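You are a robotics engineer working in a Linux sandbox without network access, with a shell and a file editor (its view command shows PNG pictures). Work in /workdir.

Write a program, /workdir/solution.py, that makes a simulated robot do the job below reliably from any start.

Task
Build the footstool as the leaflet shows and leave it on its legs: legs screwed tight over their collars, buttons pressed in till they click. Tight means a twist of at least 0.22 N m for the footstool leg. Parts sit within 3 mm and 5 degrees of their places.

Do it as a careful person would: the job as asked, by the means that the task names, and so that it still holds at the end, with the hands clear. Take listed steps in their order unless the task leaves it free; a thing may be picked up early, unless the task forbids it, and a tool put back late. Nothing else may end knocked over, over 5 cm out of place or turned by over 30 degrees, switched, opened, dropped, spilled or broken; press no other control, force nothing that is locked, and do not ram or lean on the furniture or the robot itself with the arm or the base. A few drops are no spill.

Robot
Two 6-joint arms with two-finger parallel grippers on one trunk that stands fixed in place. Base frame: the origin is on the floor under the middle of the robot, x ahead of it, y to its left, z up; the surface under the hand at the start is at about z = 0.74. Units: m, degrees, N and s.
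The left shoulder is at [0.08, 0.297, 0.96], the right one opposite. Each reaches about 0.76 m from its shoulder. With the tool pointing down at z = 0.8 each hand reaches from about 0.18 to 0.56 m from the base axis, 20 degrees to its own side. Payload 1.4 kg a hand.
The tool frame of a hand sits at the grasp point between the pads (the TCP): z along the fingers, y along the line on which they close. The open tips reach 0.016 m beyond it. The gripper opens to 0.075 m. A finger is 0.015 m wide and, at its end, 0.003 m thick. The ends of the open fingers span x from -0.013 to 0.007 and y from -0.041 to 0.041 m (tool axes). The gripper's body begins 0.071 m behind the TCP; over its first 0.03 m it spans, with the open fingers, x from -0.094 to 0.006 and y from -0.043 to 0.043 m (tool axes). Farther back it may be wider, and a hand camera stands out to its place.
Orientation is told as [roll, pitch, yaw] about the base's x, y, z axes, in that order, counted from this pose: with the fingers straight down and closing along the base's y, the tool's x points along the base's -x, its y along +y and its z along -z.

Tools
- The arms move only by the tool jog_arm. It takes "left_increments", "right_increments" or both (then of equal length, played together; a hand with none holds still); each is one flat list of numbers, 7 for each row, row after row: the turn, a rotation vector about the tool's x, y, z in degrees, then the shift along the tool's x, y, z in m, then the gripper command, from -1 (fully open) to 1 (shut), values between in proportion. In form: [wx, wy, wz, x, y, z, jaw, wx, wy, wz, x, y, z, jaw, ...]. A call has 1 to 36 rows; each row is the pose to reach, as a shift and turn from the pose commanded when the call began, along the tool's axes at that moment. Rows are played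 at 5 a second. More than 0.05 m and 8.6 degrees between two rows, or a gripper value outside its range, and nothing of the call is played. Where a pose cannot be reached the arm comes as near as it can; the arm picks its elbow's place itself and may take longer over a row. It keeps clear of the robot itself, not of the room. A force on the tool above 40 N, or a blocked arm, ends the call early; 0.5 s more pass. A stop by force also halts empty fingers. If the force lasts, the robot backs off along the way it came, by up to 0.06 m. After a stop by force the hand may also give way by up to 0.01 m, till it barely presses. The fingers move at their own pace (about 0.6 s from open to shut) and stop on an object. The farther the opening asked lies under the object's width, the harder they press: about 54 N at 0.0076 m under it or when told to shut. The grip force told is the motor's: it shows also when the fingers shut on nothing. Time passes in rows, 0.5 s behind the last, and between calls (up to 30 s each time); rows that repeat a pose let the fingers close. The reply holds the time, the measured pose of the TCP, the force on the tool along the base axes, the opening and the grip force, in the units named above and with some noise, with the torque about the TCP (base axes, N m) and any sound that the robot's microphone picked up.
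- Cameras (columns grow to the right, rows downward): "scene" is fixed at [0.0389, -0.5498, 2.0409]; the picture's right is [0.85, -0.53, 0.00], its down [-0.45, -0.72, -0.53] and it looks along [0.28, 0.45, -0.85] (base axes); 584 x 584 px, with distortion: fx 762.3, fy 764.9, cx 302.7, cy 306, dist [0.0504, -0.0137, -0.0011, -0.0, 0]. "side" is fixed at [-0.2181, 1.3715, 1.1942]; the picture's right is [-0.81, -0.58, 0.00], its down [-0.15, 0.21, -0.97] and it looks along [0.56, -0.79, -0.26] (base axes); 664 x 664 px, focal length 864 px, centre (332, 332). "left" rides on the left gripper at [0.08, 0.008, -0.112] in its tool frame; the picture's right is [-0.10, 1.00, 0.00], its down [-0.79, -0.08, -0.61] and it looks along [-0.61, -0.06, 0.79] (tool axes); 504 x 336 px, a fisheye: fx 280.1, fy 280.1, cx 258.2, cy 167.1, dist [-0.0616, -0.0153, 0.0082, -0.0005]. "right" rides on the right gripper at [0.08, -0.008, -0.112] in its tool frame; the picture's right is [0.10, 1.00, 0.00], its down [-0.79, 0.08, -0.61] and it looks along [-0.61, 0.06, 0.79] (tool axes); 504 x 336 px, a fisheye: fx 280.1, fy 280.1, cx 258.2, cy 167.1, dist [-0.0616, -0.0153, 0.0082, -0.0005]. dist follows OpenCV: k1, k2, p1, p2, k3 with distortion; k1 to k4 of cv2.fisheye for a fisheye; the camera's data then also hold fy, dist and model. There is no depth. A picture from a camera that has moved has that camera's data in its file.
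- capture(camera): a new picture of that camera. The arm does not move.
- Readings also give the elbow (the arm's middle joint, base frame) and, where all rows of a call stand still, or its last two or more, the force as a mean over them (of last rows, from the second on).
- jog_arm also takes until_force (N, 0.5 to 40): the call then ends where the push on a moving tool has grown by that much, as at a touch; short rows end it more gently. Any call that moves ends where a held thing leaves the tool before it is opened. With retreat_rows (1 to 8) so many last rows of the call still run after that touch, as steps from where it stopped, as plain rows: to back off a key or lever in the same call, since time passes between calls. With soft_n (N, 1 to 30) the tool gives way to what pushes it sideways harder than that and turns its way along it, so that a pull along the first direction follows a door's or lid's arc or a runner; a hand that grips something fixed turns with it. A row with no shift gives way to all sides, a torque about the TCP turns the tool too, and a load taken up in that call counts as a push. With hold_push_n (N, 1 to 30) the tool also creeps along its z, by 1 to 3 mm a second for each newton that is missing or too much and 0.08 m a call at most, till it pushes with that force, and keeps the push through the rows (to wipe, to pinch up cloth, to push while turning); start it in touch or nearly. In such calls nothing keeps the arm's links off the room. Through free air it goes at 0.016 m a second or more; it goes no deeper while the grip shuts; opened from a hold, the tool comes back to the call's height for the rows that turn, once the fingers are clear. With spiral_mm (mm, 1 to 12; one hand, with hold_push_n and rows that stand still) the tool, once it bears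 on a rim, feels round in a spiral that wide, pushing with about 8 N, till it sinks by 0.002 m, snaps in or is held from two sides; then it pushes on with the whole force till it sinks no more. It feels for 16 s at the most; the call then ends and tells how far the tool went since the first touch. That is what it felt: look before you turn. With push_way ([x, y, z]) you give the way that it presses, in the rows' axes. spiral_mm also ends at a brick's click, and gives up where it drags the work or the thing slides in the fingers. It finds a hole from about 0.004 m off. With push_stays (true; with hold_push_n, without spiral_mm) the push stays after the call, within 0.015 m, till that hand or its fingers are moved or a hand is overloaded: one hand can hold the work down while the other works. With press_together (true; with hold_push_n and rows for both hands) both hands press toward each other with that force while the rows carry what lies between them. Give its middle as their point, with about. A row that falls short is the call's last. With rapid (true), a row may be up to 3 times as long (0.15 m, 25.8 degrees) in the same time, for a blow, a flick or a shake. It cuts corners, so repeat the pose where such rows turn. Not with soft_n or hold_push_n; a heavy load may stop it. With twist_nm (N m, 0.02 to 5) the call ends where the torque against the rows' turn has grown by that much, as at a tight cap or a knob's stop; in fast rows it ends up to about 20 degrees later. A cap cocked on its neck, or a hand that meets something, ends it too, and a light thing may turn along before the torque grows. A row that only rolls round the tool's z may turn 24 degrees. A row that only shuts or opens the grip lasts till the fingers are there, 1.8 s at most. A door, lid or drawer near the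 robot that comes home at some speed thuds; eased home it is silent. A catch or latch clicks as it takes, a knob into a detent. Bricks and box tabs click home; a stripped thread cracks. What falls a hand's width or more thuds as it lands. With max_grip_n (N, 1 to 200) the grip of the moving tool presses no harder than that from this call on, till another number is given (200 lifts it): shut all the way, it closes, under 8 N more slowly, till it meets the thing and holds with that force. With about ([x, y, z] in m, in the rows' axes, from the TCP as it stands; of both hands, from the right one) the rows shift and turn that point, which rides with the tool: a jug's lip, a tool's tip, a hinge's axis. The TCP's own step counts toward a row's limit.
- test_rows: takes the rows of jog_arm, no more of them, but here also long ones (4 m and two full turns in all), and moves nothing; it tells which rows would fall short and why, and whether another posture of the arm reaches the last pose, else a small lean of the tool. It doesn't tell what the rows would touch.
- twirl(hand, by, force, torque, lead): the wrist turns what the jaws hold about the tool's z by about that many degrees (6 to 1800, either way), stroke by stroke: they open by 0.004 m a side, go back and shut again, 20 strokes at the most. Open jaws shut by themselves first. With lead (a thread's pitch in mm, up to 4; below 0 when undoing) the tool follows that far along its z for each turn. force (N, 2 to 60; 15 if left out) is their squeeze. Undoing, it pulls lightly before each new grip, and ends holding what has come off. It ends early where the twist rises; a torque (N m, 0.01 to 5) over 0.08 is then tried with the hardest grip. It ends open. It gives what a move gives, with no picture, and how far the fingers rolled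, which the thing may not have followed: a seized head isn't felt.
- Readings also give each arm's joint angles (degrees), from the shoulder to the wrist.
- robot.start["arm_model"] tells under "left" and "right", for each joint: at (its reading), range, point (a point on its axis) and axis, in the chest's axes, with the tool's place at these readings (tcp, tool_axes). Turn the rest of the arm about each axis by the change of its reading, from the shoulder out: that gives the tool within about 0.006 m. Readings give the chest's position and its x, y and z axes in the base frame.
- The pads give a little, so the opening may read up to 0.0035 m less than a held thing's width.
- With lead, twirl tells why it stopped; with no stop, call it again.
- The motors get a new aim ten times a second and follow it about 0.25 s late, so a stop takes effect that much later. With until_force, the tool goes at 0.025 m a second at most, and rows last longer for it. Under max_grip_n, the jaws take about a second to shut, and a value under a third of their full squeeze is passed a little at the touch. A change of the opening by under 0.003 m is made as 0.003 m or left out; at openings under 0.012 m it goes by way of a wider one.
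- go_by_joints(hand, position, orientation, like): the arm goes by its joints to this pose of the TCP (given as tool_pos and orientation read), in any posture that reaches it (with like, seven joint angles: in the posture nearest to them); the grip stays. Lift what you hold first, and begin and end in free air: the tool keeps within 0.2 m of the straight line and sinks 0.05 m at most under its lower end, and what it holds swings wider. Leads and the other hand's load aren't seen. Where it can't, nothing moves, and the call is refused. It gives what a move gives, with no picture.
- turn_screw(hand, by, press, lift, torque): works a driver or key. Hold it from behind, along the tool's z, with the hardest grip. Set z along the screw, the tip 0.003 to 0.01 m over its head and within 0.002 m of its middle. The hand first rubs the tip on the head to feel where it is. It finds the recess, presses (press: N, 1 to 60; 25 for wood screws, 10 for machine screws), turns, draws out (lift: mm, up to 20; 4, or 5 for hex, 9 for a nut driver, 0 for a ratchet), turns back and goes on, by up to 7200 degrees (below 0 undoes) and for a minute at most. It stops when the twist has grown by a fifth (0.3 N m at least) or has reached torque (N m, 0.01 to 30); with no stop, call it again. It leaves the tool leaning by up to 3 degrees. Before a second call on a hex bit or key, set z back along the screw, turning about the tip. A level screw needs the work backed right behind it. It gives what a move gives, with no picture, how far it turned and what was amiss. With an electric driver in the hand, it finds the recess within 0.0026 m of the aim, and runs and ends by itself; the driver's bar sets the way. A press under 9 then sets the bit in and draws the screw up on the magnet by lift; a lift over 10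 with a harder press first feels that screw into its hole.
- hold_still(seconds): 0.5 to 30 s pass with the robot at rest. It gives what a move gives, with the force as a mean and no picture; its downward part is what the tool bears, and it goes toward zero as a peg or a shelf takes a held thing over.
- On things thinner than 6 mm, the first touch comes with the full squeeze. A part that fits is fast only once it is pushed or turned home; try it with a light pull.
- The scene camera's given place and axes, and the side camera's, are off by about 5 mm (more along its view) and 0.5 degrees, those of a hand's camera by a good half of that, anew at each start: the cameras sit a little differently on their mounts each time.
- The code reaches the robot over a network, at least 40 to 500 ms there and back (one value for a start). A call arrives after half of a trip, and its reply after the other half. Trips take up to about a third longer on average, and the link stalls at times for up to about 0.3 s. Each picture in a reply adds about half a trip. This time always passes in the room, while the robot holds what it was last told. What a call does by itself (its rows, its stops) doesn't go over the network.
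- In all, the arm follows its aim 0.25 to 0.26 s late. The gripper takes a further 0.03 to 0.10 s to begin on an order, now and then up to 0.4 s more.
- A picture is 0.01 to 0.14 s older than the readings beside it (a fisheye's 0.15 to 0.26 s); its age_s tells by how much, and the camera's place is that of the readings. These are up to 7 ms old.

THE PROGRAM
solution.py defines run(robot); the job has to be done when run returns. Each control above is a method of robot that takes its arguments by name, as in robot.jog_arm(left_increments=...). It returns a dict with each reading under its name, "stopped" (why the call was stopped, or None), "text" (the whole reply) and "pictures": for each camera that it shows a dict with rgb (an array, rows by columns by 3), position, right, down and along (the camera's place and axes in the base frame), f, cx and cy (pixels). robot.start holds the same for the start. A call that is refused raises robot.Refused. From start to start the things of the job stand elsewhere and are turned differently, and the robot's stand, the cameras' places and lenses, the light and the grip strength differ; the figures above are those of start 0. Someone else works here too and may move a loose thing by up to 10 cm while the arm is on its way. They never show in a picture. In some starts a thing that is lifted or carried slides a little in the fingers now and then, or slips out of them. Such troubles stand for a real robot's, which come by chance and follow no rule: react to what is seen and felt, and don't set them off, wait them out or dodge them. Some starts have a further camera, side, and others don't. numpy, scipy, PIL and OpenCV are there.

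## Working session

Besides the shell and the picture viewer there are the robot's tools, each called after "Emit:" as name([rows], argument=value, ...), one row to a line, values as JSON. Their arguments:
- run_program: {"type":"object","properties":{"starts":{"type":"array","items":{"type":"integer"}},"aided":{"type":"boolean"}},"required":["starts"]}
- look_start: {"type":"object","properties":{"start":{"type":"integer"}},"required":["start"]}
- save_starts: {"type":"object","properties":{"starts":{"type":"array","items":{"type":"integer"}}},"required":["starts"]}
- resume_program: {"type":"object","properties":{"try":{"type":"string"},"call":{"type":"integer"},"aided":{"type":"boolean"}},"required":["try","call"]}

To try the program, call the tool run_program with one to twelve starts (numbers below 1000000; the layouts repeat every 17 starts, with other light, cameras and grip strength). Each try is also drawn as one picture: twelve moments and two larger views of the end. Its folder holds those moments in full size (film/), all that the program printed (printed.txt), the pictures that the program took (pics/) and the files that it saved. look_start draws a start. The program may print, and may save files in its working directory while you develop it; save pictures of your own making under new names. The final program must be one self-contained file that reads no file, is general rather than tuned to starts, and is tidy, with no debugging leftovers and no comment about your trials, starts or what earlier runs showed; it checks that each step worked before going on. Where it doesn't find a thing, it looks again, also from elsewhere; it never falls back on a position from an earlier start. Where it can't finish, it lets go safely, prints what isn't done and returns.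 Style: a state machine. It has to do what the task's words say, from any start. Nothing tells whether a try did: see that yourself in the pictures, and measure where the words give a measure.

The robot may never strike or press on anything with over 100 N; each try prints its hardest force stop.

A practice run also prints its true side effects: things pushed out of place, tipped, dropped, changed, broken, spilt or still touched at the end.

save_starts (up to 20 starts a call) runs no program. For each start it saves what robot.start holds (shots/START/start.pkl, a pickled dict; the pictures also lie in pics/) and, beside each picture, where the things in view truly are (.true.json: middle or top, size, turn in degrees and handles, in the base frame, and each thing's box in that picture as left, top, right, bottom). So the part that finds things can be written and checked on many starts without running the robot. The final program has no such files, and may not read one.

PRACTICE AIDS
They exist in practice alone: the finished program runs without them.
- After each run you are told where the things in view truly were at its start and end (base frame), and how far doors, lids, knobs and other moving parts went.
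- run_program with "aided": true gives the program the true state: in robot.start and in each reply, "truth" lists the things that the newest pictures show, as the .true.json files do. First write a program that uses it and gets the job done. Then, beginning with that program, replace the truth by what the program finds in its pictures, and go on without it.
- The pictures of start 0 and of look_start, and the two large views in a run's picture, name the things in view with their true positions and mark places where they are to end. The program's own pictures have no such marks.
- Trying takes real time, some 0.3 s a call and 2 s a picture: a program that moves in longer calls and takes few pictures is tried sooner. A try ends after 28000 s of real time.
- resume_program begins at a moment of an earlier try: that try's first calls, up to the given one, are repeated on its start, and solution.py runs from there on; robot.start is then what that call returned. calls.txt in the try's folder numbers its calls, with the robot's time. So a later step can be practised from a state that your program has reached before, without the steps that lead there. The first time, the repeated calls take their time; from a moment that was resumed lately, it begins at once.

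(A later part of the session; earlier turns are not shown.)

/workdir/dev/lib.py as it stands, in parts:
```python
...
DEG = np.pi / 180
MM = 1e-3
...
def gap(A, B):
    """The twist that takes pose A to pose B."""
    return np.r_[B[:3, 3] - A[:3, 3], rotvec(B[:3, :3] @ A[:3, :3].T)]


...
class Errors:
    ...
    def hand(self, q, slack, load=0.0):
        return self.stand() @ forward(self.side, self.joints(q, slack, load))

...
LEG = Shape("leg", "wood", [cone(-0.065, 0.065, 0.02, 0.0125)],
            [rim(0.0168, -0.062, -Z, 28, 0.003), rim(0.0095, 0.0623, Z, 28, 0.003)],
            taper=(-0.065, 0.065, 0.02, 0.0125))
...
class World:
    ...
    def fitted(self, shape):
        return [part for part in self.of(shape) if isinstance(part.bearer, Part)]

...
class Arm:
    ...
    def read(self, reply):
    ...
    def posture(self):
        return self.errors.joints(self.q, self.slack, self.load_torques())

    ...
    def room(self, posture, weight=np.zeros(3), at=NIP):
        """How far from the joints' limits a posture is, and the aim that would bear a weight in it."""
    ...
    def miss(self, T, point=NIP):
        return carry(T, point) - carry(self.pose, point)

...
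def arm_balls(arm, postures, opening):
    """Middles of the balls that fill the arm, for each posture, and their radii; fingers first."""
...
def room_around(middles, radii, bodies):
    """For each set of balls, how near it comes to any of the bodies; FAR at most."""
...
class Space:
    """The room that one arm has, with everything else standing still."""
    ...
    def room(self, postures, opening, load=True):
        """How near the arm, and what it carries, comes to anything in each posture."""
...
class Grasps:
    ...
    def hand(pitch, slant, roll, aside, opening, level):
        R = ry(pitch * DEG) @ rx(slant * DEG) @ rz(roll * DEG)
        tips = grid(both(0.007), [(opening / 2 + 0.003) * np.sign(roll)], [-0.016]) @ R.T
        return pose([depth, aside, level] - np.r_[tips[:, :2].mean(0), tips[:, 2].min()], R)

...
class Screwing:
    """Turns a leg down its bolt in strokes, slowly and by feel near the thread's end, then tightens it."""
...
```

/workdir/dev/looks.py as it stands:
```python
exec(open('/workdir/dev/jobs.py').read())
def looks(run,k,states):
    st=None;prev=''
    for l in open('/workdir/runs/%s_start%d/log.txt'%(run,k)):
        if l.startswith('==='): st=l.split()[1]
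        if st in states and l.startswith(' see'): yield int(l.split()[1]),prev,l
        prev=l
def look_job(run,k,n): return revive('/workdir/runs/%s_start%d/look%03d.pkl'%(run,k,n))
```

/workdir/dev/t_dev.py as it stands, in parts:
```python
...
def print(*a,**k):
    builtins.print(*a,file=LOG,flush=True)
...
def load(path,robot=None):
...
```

View /workdir/view/a.png

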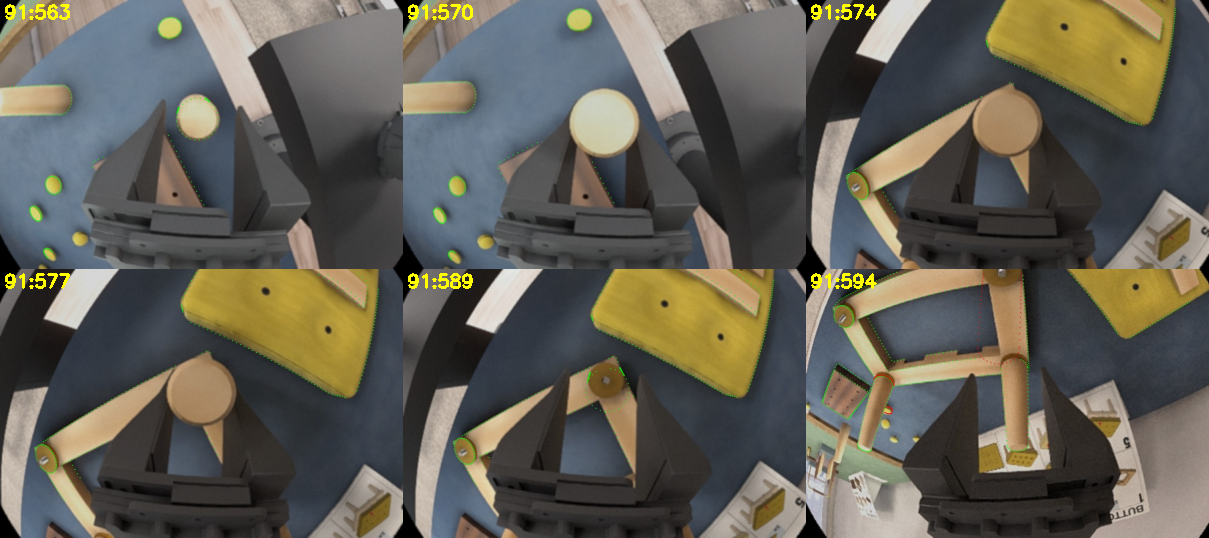

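```bash
cd /workdir/dev; cat > tmp2.py <<'E'
exec(open('/workdir/dev/looks.py').read())
for k,n in ((87,750),(92,680),(93,734),(94,539)):
    j,st=load(glob.glob('/workdir/runs/040_start%d/state_%d_*'%(k,n))[0]); a=j.arms[1]; leg=[l for l in j.world.fitted(LEG) if not l.fast][0]
    s=Screwing(j,leg); T=s.hand(s.first)
    print(k,'open',a.opening,'miss',a.miss(T)/MM,gap(a.pose,T)[3:]/DEG,'q',a.q/DEG,'aim',a.aim/DEG,'F',a.force,'room',Space(j.world,a,[leg],alone=True).room(a.posture[None],a.opening))
    m,r=arm_balls(a,a.posture[None],a.opening)
    print('   ',[(p.shape.name,np.round(room_around(m,r,[(p.shape,p.pose)])[0],3)) for p in j.world.parts if room_around(m,r,[(p.shape,p.pose)])[0]<.04], room_around(m,r,j.world.fixtures))
E
python tmp2.py; grep -h "^screw" ../runs/040_start*/log.txt | awk '{print $2,$3}' | sort | uniq -c;  echo ---- 95;  awk '/^=== legs/{p=1} p' ../runs/040_start95/log.txt | grep -v "nudge\|feel\|^grip\|^grasp" | tail -n +20 | head -90 | cut -c1-140
```

```text
87 open 0.0 miss [-7.27 -2.56  0.63] [-0.2   1.48 -0.9 ] q [-21.4   12.59  21.28 -27.11  16.67 101.91] aim [-21.84  12.16  20.33 -26.6   16.06 101.78] F [-0.3  0.7 -0.4] room [0.06]
    [('leg', np.float64(-0.011))] [0.06]
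92 open 0.0 miss [-1.4  -0.65  1.75] [ 0.09  0.56 -0.91] q [-32.99  17.71  14.9  -24.01  15.29 105.31] aim [-32.76  16.74  15.33 -23.73  15.82 105.08] F [ 0.8 -0.5  0.2] room [0.06]
    [('leg', np.float64(-0.014))] [0.06]
93 open 0.0 miss [-17.61   3.71  -2.35] [ 1.43  3.7  -1.84] q [-46.16  15.81  13.82 -36.29  16.44 103.39] aim [-45.92  14.73  13.09 -36.77  16.99 103.73] F [-0.5  0.8 -2.8] room [0.06]
    [('leg', np.float64(-0.005))] [0.06]
94 open 0.0 miss [ 1.43 -1.37  0.62] [-0.2  -0.13 -0.02] q [-37.24  14.7   18.02 -26.49  15.51 105.1 ] aim [-36.83  13.5   18.63 -26.    15.58 104.54] F [ 1.4 -1.8 -0.7] room [0.06]
    [('leg', np.float64(-0.014))] [0.06]
     15 left -10.0
     39 left -18.0
      6 right -18.0
---- 95
in hand [ -3.26   0.1  -10.53] lean 1.1 [-2.16  0.55 13.98] 
lowered [-0.69  0.73  5.1  -0.13  0.81 -0.05] [ 0.9 -0.2  3. ] 
 see 358 l [-0.19 -0.11  0.34] 
released [-0.44  0.71 -0.36 -0.13  0.07  0.18] 
=== legs call 359 t 688 cpu 36
screw left -10.0 115.0 -95.0
 see 362 l [-0.14 -0.2   0.33] 
stroke 208 twist 0.08 [-1.05  0.78 -1.32] [ 1.23 -3.24 -1.58] [-2.2  0.6  0.2] 0.0265
stroke 416 twist 0.07 [ 1.94  0.66 -0.92] [ 0.47 -4.08 -0.69] [-1.6  0.6 -0.3] 0.0269
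stroke 624 twist 0.08 [-0.86 -0.92 -0.37] [ 0.26 -2.97  0.84] [ 1.4  0.4 -4.4] 0.0269
stroke 832 twist 0.06 [1.17 0.26 0.12] [ 0.42 -3.47 -0.64] [-2.6 -0.9  0.4] 0.0269
stroke 1040 twist 0.08 [-2.49 -1.66 -0.36] [ 0.26 -3.03  0.3 ] [-2.5 -0.5  0.5] 0.0269
stroke 1248 twist 0.08 [ 0.54 -0.18  0.05] [ 0.51 -3.81  0.63] [0.7 0.4 0. ] 0.0269
stroke 1455 twist 0.36 [1.89 0.17 0.38] [ 0.6  -5.83  0.4 ] [-1.7 -0.3 -2. ] 0.0269
 see 395 l [ 0.31 -0.01  0.16] 
 see 404 l [ 0.    0.01 -0.16] 
tighten 0.06 [0.35 0.43 0.49] leg height 1.9
frame moved [-0.91  4.29 -0.02 -0.01 -0.02 -0.1 ]
=== legs call 406 t 804 cpu 36
fetch leg at [0.525, -0.194, 0.805] right cost 2.3 pitch 35 False
 see 410 r [ 0.   -0.06  0.38] 
lifted [ 2.7   0.8  34.77  0.08 -0.49  0.07] [-0.3  0.3 -3.2] 0.0313 0.0313
 see 418 r [0.23 0.03 0.34] leg:1.00/0
seen [ 2.71  0.72 35.45  0.29 -0.06 -0.  ]
 see 421 r [ 0.33 -0.02 -0.02] leg:0.97/0
 see 425 r [ 0.59 -0.4  -0.04] leg:0.88/0
in hand [ -2.53  -0.22 -10.44] lean 0.3 [-0.69  0.21 14.95] 
lowered [ 0.91  0.29  4.44 -0.96  0.68 -0.27] [-3.4 -3.4 -0.4] 
 see 438 r [ 0.14 -0.39 -0.24] 
released [ 0.64  0.58 -0.07 -0.24  0.14  0.16] 
=== legs call 439 t 861 cpu 37
screw left -10.0 85.0 -125.00000000000001
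 see 443 l [-0.04  0.76 -0.35] 
legs: the fingers missed the leg at [0.477, 0.134, 0.843]
=== legs call 450 t 888 cpu 38
screw left -10.0 85.0 -125.00000000000001
 see 456 l [-0.31 -0.26  0.31] !leg:0.44/-1 !col:0.14/-1
legs: the fingers missed the leg at [0.502, 0.149, 0.843]
=== legs call 463 t 915 cpu 38
screw left -10.0 80.0 -115.0
 see 469 l [-0.25  0.37 -0.22] fra:0.79/52 !leg:0.11/-1 !col:0.41/-1
legs: the fingers missed the leg at [0.523, 0.154, 0.843]
=== legs call 476 t 942 cpu 39
screw left -18.0 55.0 -90.0
 see 482 l [0.46 0.02 0.32] !leg:0.12/-1
 see 484 l [-0.02  0.02  0.05] !leg:0.30/-1
lost sight of the leg at [0.524, 0.153, 0.843]
legs: the leg at [0.524, 0.153, 0.843] is not seen on its bolt
=== legs call 485 t 957 cpu 39
 see 488 l [ 0.01  0.21 -0.1 ] !leg:0.30/-1 !col:0.35/-1 !col:0.05/-1
 see 491 l [-0.08 -1.1  -0.07] !but:0.28/-1 !col:0.32/-1 !col:0.32/-1
 see 494 l [0.31 0.69 0.21] !col:0.14/-1
 see 498 r [-1.01  0.4   0.28] rac:0.99/29 !col:0.18/-1
 see 501 r [0.61 0.12 0.03] !fra:0.52/-1 !col:0.53/-1 !col:0.11/-1
  found again frame at [0.445, 0.23, 0.753]
 see 504 r [-0.21  0.19 -0.09] !col:0.43/-1 !col:0.11/-1
 see 507 r [0.19 0.25 0.1 ] 
 see 510 r [-0.36 -0.09 -0.27] 
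 see 513 r [ 0.11 -0.04  0.24] 
 see 516 r [ 0.02 -0.22 -0.02] 
 see 519 r [-0.08 -0.01 -0.46] 
 see 523 l [-0.3  -0.47 -0.09] 
  find leg tilt 0 [569.1  113.45 804.98] match 0.77
fetch leg at [0.569, 0.113, 0.805] left cost 3.3 pitch 28 False
 see 526 l [0.48 1.35 0.06] !leg:0.00/-1 !but:0.28/-1
lost sight of the leg at [0.569, 0.113, 0.805]
legs: the leg at [0.569, 0.113, 0.805] is not where it should be
=== legs call 527 t 1137 cpu 133
 see 530 l [-0.32 -1.13  0.27] !fra:0.88/165 !but:0.00/-1 !col:0.24/-1 !col:0.20/-1
 see 533 l [ 0.01  0.38 -0.26] !fra:0.94/219 !leg:0.97/102 !col:0.07/-1
  found again frame at [0.44, 0.225, 0.753]
 see 536 l [-0.85  0.08  0.69] leg:0.82/44 !col:0.33/-1 !col:0.40/-1
 see 540 r [-0.58  0.01  0.77] 
 see 543 r [ 0.24  0.06 -0.49] 
 see 546 r [-0.06 -0.02  0.51] 
 see 549 r [-0.05  0.56 -0.05] 
 see 552 r [-0.07 -0.62 -0.17] 
 see 555 r [ 0.09 -0.28  0.19] 
 see 558 r [-0.08  0.2  -0.26] 
 see 561 r [ 0.06  0.21 -0.54] rac:0.98/25 !col:0.41/-1
 see 565 l [ 0.19 -0.8  -0.94] 
 see 568 l [-0.19  0.2   0.21] !col:0.50/-1
 see 571 l [ 0.36 -0.04 -0.03] !col:0.44/-1 !col:0.50/-1
 see 574 l [-0.09 -0.02 -0.14] sla:0.78/49
 see 577 l [-0.02  0.67 -0.06] !col:0.45/-1
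 see 580 l [ 0.27 -0.29  0.18] 
 see 583 l [ 0.21 -0.27 -0.82] !sla:0.71/63 sla:0.91/32
fetch leg at [0.711, -0.23, 0.805] right cost 7.9 pitch 52 False
 see 587 r [ 0.07 -0.1   0.44] 
lifted [ 1.29  2.16 25.11 -0.03  0.46  0.04] [-1.6  0.8 -2.5] 0.0316 0.0316
```

```bash
cd /workdir/dev; diff -rq src_040 src; wc -l src/*; cat src/65_screw.py
```

```text
   264 src/00_head.py
   273 src/05_parts.py
   155 src/10_view.py
   199 src/20_belief.py
   199 src/25_trace.py
   186 src/30_world.py
   221 src/35_search.py
   274 src/40_arm.py
   184 src/50_plan.py
   175 src/55_scout.py
   614 src/60_handle.py
   119 src/65_screw.py
   180 src/70_turn.py
   133 src/72_shove.py
    92 src/75_pad.py
   288 src/90_job.py
  3556 total


# ---------------------------------------------------------------- screwing a leg on

class Screwing:
    """Turns a leg down its bolt in strokes, slowly and by feel near the thread's end, then tightens it."""

    OPENING, GRIP, FREE_TURN, TIGHT = 0.044, 30, 1330 * DEG, 0.34

    def __init__(self, handler, leg):
        self.handler, self.world, self.leg = handler, handler.world, leg
        options = []
        yaws = np.arange(-180, 181, 5) * DEG
        for self.arm in handler.arms:
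            space = Space(self.world, self.arm, [leg], alone=True)
            for self.pitch in np.array([10, 0, -10, -18, -26, -34, -42, -50, -58]) * DEG:
                postures = self.arm.reach(self.hand(yaws))
                free = (space.room(postures, self.OPENING) > 0.012) & (self.arm.room(postures) > 7 * DEG) & (postures[:, 2] > -40 * DEG)
                for run in np.split(np.arange(len(yaws)), np.flatnonzero(~free)):
                    run = yaws[run[free[run]]]
                    if len(run) > 5:
                        merit = min(run[-1] - run[0], 200 * DEG) - 15 * self.swing()
                        options.append((merit, self.arm, self.pitch, run[-1], run[0]))
        if not options:
            raise Trouble(f"no hand can turn the {leg}")
        _, self.arm, self.pitch, self.first, self.last = max(options, key=lambda option: option[0])

    def hand(self, yaw):
        R = rz(yaw) @ ry(self.pitch)
        return pose(carry(self.leg.pose, 0.038 * Z) - R @ NIP, R)

    def swing(self):
        """The radius of the circle on which the wrist goes round the leg; a wide one drags the frame."""
        return abs((ry(self.pitch) @ (LINKS[5] + NIP))[0])

    def yaw(self):
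        middle = (self.first + self.last) / 2
        return middle + heading(rz(-middle) @ self.arm.pose[:3, :3] @ ry(-self.pitch))

    def sweep(self, end, step=15 * DEG, **options):
        start = self.yaw()
        count = int(abs(end - start) / step) + 2
        steps = np.minimum(1, np.minimum(np.arange(count) + 1, np.arange(count)[::-1] + 0.7) / 2)
        postures = self.arm.reach(self.hand(start + (end - start) * np.cumsum(steps) / steps.sum()))
        if self.arm.room(postures).min() < 0:
            raise Trouble(f"the {self.leg} has moved out of reach")
        self.arm.follow(postures, rapid=step > 7 * DEG, rest=1, **options)

    def shut(self, squeeze):
        self.arm.grip(0, max_grip_n=squeeze)
        if not 0.022 < self.arm.opening < 0.034:
            raise Trouble(f"the fingers missed the {self.leg}")

    def twist(self):
        arm = self.arm
        return (arm.torque + cross(arm.pose[:3, 3] - self.leg.place, arm.force))[2]

    def watch(self):
        self.world.doubt(self.leg.bearer, 2 * NUDGED)
        self.world.doubt(self.leg, np.eye(6)[2] * MM)
        if not (self.handler.look(self.arm, self.leg.bearer) and self.leg.misses < 2 or self.handler.look(self.arm, self.leg)):
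            if self.leg.misses > 1:
                self.handler.lose(self.leg)
            raise Trouble(f"the {self.leg} is not seen on its bolt")

    def run(self):
        arm, leg, middle = self.arm, self.leg, (self.first + self.last) / 2
        print("screw", arm.side, self.pitch / DEG, self.first / DEG, self.last / DEG)  # DEV
        before = leg.bearer.pose  # DEV
        self.handler.travel(arm, Space(self.world, arm).way_off(self.hand(middle), 0.045, self.OPENING), self.OPENING)
        self.watch()
        arm.glide(self.hand(middle))
        start = leg.place
        while not leg.fast and norm(leg.place - start) < 0.012:
            if leg.turned > 2.2 * self.FREE_TURN:
                raise Trouble(f"the {leg} turns without getting tight")
            if self.stroke():
                self.tighten(middle + 10 * DEG)
        print("frame moved", gap(before, leg.bearer.pose) / U6)  # DEV
        self.handler.rise(arm, 0.045)

    def stroke(self):
        """Go back, grip, turn and let go. Tells whether the turn met resistance."""
        arm, leg = self.arm, self.leg
        self.sweep(self.first)
        arm.settle(self.hand(self.first), 4 * MM)
        m1 = arm.miss(self.hand(self.first)) / MM  # DEV
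        self.shut(self.GRIP)
        free_end = max(self.last, self.first - self.FREE_TURN + leg.turned)
        if free_end < self.first - 30 * DEG:
            self.sweep(free_end, np.interp(self.swing(), [0.04, 0.1], [15, 7]) * DEG, free=False)
        if free_end > self.last + 15 * DEG:
            self.sweep(self.last, 5 * DEG, free=False, twist_nm=0.15)
        leg.turned += self.first - self.yaw()
        resisted, astray = arm.reply["stopped"] or self.twist() > 0.25, arm.miss(self.hand(self.yaw()))
        print("stroke %.0f twist %.2f" % (leg.turned / DEG, self.twist()), m1, astray / MM, arm.force, arm.opening)  # DEV
        arm.grip(self.OPENING)
        if norm(astray) > 6 * MM:
            self.watch()
        return resisted

    def tighten(self, yaw):
        """Turn on in small steps with the hardest grip, bearing down so that the frame stays."""
        arm = self.arm
        self.sweep(yaw + 4 * DEG)
        self.watch()
        arm.glide(self.hand(yaw))
        unloaded, twists = self.twist(), []
        self.shut(200)
        arm.burden_at = NIP
        while len(twists) < 8 and not self.leg.fast:
            yaw -= 3 * DEG
            arm.glide(self.hand(yaw), 0.004, burden=6 * Z, free=False)
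            twists.append(self.twist() - unloaded)
            self.leg.fast = len(twists) > 2 and min(twists[-2:]) > self.TIGHT
        arm.follow([arm.posture], burden=np.zeros(3), free=False, rest=0)
        arm.grip(self.OPENING)
        self.watch()
        print("tighten", round(unloaded, 2), np.array(twists), "leg height %.1f" % (self.leg.local[2, 3] / MM + 85.5))  # DEV
```

```bash
cd /workdir/dev; cat src/50_plan.py
```

```text
# ---------------------------------------------------------------- keeping clear

# Balls that fill the robot's parts, in mm: x, y, z, radius. A finger's y counts from its inner face.
FINGER_BALLS = np.array([
    [-5.5, 1.7, -14.4, 1.7], [0, 1.7, -14.4, 1.7], [5.5, 1.7, -14.4, 1.7], [-5, 2.5, -4, 2.5], [3, 2.5, -4, 2.5],
    [11, 2.5, -4, 2.5], [-4, 3.3, 5, 3.3], [7, 3.3, 5, 3.3], [18, 3.3, 5, 3.3], [-3, 4.5, 16, 4.5],
    [11, 4.5, 16, 4.5], [25, 4.5, 16, 4.5], [0, 7, 29, 7], [15, 7, 29, 7], [30, 7, 29, 7],
    [3, 10, 44, 10], [21, 10, 44, 10], [40, 10, 46, 10], [4, 13, 61, 13], [27, 13, 62, 13],
    [50, 13, 63, 13], [70, 10, 66, 10], [87, 7, 69, 7]]) * MM
HAND_BALLS = np.vstack([
    np.c_[grid([8, 44, 80], [-30, 0, 30], [86]), np.full(9, 17)],
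    [[44, 0, 120, 38], [44, 0, 166, 42], [-5, 0, 128, 12], [-28, 0, 126, 10], [-50, 0, 124, 10],
     [-70, 0, 122, 12], [-87, 8, 120, 19], [-87, -8, 120, 19]]]) * MM
LINK_BALLS = (
    (1, np.array([[0, 0, z, 50] for z in (70, 135, 200, 264)]) * MM),
    (2, np.array([[x, 0, 60, 42] for x in (20, 65, 110, 155, 200, 245)]) * MM),
    (3, np.array([[62, 0, -74, 40], [40, 0, -30, 35]]) * MM))
LINK_COUNT = sum(len(balls) for _, balls in LINK_BALLS)
PLATFORM = Shape("platform", None, [block([-0.3, 0.169], both(0.45), [0.808, 0.866])], [np.zeros((0, 10))])
PARKED = {side: np.array([70 * sign, -10, 22, -20, 0, 0]) * DEG for side, sign in SIDE.items()}
SWEEP = np.array([0.5, 0.4, 0.3, 0.2, 0.15, 0.1])
FAR = 0.06


def arm_balls(arm, postures, opening):
    """Middles of the balls that fill the arm, for each posture, and their radii; fingers first."""
    T, places, _, links = chain(arm.side, postures)
    finger = FINGER_BALLS + [0, opening / 2, 0, 0]
    groups = [(T[:, :3, :3], T[:, :3, 3], np.vstack([finger, finger * [1, -1, 1, 1], HAND_BALLS]))]
    groups += [(links[:, j], places[:, j], balls) for j, balls in LINK_BALLS]
    middles = [balls[:, :3] @ R.transpose(0, 2, 1) + p[:, None] for R, p, balls in groups]
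    return carry(arm.errors.stand(), np.hstack(middles)), np.concatenate([g[2][:, 3] for g in groups])


def room_around(middles, radii, bodies):
    """For each set of balls, how near it comes to any of the bodies; FAR at most."""
    room = np.full(middles.shape[:2], FAR)
    radii = np.broadcast_to(radii, room.shape)
    low, high = middles.min(1) - radii.max() - FAR, middles.max(1) + radii.max() + FAR
    for shape, T in bodies:
        corners = carry(T, shape.corners)
        least, most = corners.min(0), corners.max(0)
        sets = np.flatnonzero(np.all((low < most) & (high > least), 1))
        if len(sets):
            apart = np.maximum(least - middles[sets], middles[sets] - most).max(-1) - radii[sets]
            i, j = np.nonzero(apart < room[sets])
            i = sets[i]
            room[i, j] = np.minimum(room[i, j], shape.distance(carry(inv(T), middles[i, j])) - radii[i, j])
    return room.min(1)


def from_segment(points, a, b):
    share = np.clip(np.sum((points - a) * (b - a), -1) / (norm(b - a) ** 2 + 1e-12), 0, 1)
    return norm(points - a - share[..., None] * (b - a))


def ways_off(arm, T):
    """Straight ways by which a hand may leave a pose, the more natural ones first."""
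    inward, ahead, back = unit((ROOT[arm.side] - T[:3, 3]) * [1, 1, 0]), T[:3, 0], T[:3, 2]
    return unit(np.array([Z, Z + back, back, Z + inward, back - ahead, back + ahead, 0.2 * Z - ahead,
                          0.3 * Z + X, 0.3 * Z + SIDE[arm.side] * Y]))


class Space:
    """The room that one arm has, with everything else standing still."""

    def __init__(self, world, arm, but=(), alone=False):
        self.arm, self.other, self.burden = arm, None, (arm.burden, arm.burden_at)
        self.bodies = world.bodies(*but, *(part for item in (arm, *but) for part in world.family(item)))
        # The robot keeps off its platform going by the arm's readings, so to the arm that seems to lie elsewhere too.
        near = pose([0.22, 0.2 * SIDE[arm.side], 0.78])
        truly = arm.hand_at(inverse(arm.side, near) + arm.errors.values[Errors.ZERO])
        self.bodies += [*world.fixtures, *world.unsafe.values(), (PLATFORM, pose(carry(truly - near, 0.06 * Z)))]
        if not alone:
            other = next(a for a in world.arms if a is not arm)
            self.other = arm_balls(other, other.posture[None], other.opening)
        self.load = np.vstack([np.zeros((0, 3))] + [carry(inv(arm.pose) @ part.pose, part.shape.skin)
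                                                    for part in world.family(arm)])
        # The pad is carried nearly level, or its weight turns it in the fingers.
        self.up = arm.held.local[:3, 2] if arm.held and arm.held.shape is PAD else None

    def room(self, postures, opening, load=True):
        """How near the arm, and what it carries, comes to anything in each posture."""
        reached = self.arm.room(postures, *self.burden * load) > 1.5 * DEG
        if load and self.up is not None:
            tilts = np.arccos(self.arm.hand_at(np.vstack([postures, self.arm.posture]))[:, 2, :3] @ (0.9999 * self.up))
            reached &= tilts[:-1] < max(tilts[-1], 20 * DEG) + 4 * DEG
        room = np.full(len(postures), -1.0)
        if reached.any():
            middles, radii = arm_balls(self.arm, postures[reached], opening)
            apart = middles[..., 2] - TABLE
            if load and len(self.load):
                T = self.arm.hand_at(postures[reached])
                points = self.load @ T[:, :3, :3].transpose(0, 2, 1) + T[:, None, :3, 3]
                own = [(cdist(a, b[-LINK_COUNT:]) - radii[-LINK_COUNT:]).min(1) for a, b in zip(points, middles)]
                apart = np.hstack([np.minimum(points[..., 2] - TABLE, np.add(own, 0.017)), apart])
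                middles, radii = np.hstack([points, middles]), np.r_[np.zeros(len(self.load)), radii]
            for end in (ROOT[self.arm.side] - 0.09 * Z, middles[:, 3 - LINK_COUNT, None]):
                own = from_segment(middles[:, :-LINK_COUNT], ROOT[self.arm.side], end) - 0.06
                apart[:, :-LINK_COUNT] = np.minimum(apart[:, :-LINK_COUNT], own)
            if self.other:
                between = cdist(middles.reshape(-1, 3), self.other[0][0]) - self.other[1] - 0.015
                apart = np.minimum(apart, between.min(1).reshape(apart.shape))
            room[reached] = np.minimum(room_around(middles, radii, self.bodies), (apart - radii).min(1))
        return room

    def way_off(self, T, by, opening):
        """The pose this far from a given one whose straight way leaves the most room."""
        ways = by * ways_off(self.arm, T)
        rooms = [self.room(self.arm.reach(shifted(T, np.linspace(0.2, 1, 5)[:, None] * way)), opening) for way in ways]
        costs = 0.7 * MM * np.arange(len(ways)) + 2 * MM * huddled(self.arm, shifted(T, ways), opening)
        best = np.argmax([room.min() + 0.2 * room.mean() for room in rooms] - costs)
        if rooms[best].min() > -1:
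            return shifted(T, ways[best])
        return self.way_off(T, by / 2, opening) if by > 0.015 else T

    def snag(self, a, b, opening, caution):
        """Where the way by the joints fails to keep its distance, if anywhere; less is asked near an end that has less."""
        postures = np.linspace(a, b, int(np.abs(b - a) @ SWEEP / 0.02) + 3)
        places, room = forward(self.arm.side, postures)[:, :3, 3], self.room(postures, opening)
        asked = (room[[0, -1]] - 3 * MM + 0.15 * cdist(places, places[[0, -1]])).min(1)
        spare = room - np.minimum(asked, caution * np.minimum(asked, 0.022))
        return postures[spare.argmin()] if spare.min() < 0 else None

    def leads(self, posture, opening):
        """Postures by way of which the arm may get clear from this one."""
        arm, T = self.arm, self.arm.hand_at(posture)
        leads = np.vstack([arm.reach(shifted(T, by * ways_off(arm, T))) for by in (0.04, 0.08, 0.13)]
                          + [posture - np.eye(6)[1] * raised * DEG for raised in (12, 24, 40)])
        return leads[self.room(leads, opening) > np.clip(0.7 * self.room(posture[None], opening), 0, 0.022)]

    def waypoints(self, start, goal, opening, dice):
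        """Free postures round about the straight way and above it."""
        arm, count = self.arm, 600
        shares = dice.choice([0, 0, 0.25, 0.5, 0.75, 1, 1], (count, 6))
        nodes = start + np.where(dice.random((count, 6)) < 0.7, shares[:, :1], shares) * (goal - start)
        nodes[::5, 1:] += dice.random((count // 5, 1)) * (PARKED[arm.side] - nodes[::5])[:, 1:]
        nodes += dice.uniform(0.1, 1.2, (count, 1)) * dice.normal([0, -14, -15, 0, 0, 0], [20, 20, 20, 25, 10, 20], (count, 6)) * DEG
        if len(self.load):
            T = arm.hand_at(nodes)
            if self.up is not None:
                T[:, :3, :3] = Rotation.from_rotvec(cross(T[:, :3, :3] @ self.up, 0.9 * Z)).as_matrix() @ T[:, :3, :3]
            lowest = (T[:, 2, :3] @ self.load.T).min(1) + T[:, 2, 3]
            nodes = arm.reach(shifted(T, np.maximum(TABLE + dice.uniform(0.04, 0.11, count) - lowest, 0)[:, None] * Z))
        return nodes[self.room(nodes, opening) > 0.026][:130]

    def route(self, start, goal, opening):
        """Postures that lead to the goal without touching anything, with narrower margins if need be."""
        zero = self.arm.errors.values[Errors.ZERO]
        start = np.clip(start, JOINT_LOW + zero + 4 * DEG, JOINT_HIGH + zero - 2 * DEG)
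        if self.snag(start, goal, opening, 1) is None:
            return [goal]
        dice = np.random.default_rng(0)
        ends = np.vstack([start, goal, self.leads(start, opening), self.leads(goal, opening)])
        for caution in (1, 0.5):
            way = self.shortest(np.vstack([ends, self.waypoints(start, goal, opening, dice)]), opening, caution)
            if way:
                return way
        raise Trouble(f"the {self.arm.side} arm finds no free way")

    def shortest(self, nodes, opening, caution):
        """A free way from the first posture to the second by the others. Legs that pass near a snag are shunned."""
        places, points = forward(self.arm.side, nodes)[:, :3, 3] * [1, 1, 1.6], nodes * SWEEP
        lengths = cdist(places, places) + 0.12 * cdist(nodes, nodes) + 0.03
        untested = np.ones(lengths.shape, bool)
        for _ in range(200):
            before = dijkstra(lengths, indices=0, return_predecessors=True)[1]
            way = [1]
            while way[0] > 0:
                way.insert(0, before[way[0]])
            if way[0] < 0:
                break
            for a, b in zip(way, way[1:]):
                snag = self.snag(nodes[a], nodes[b], opening, caution) if untested[a, b] else None
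                untested[a, b] = False
                if snag is not None:
                    lengths[a, b] = lengths[b, a] = np.inf
                    lengths += 0.3 * untested * np.exp(-(from_segment(snag * SWEEP, points, points[:, None]) / 0.07) ** 2)
                    break
            else:
                return list(nodes[way[1:]])
        return None
```

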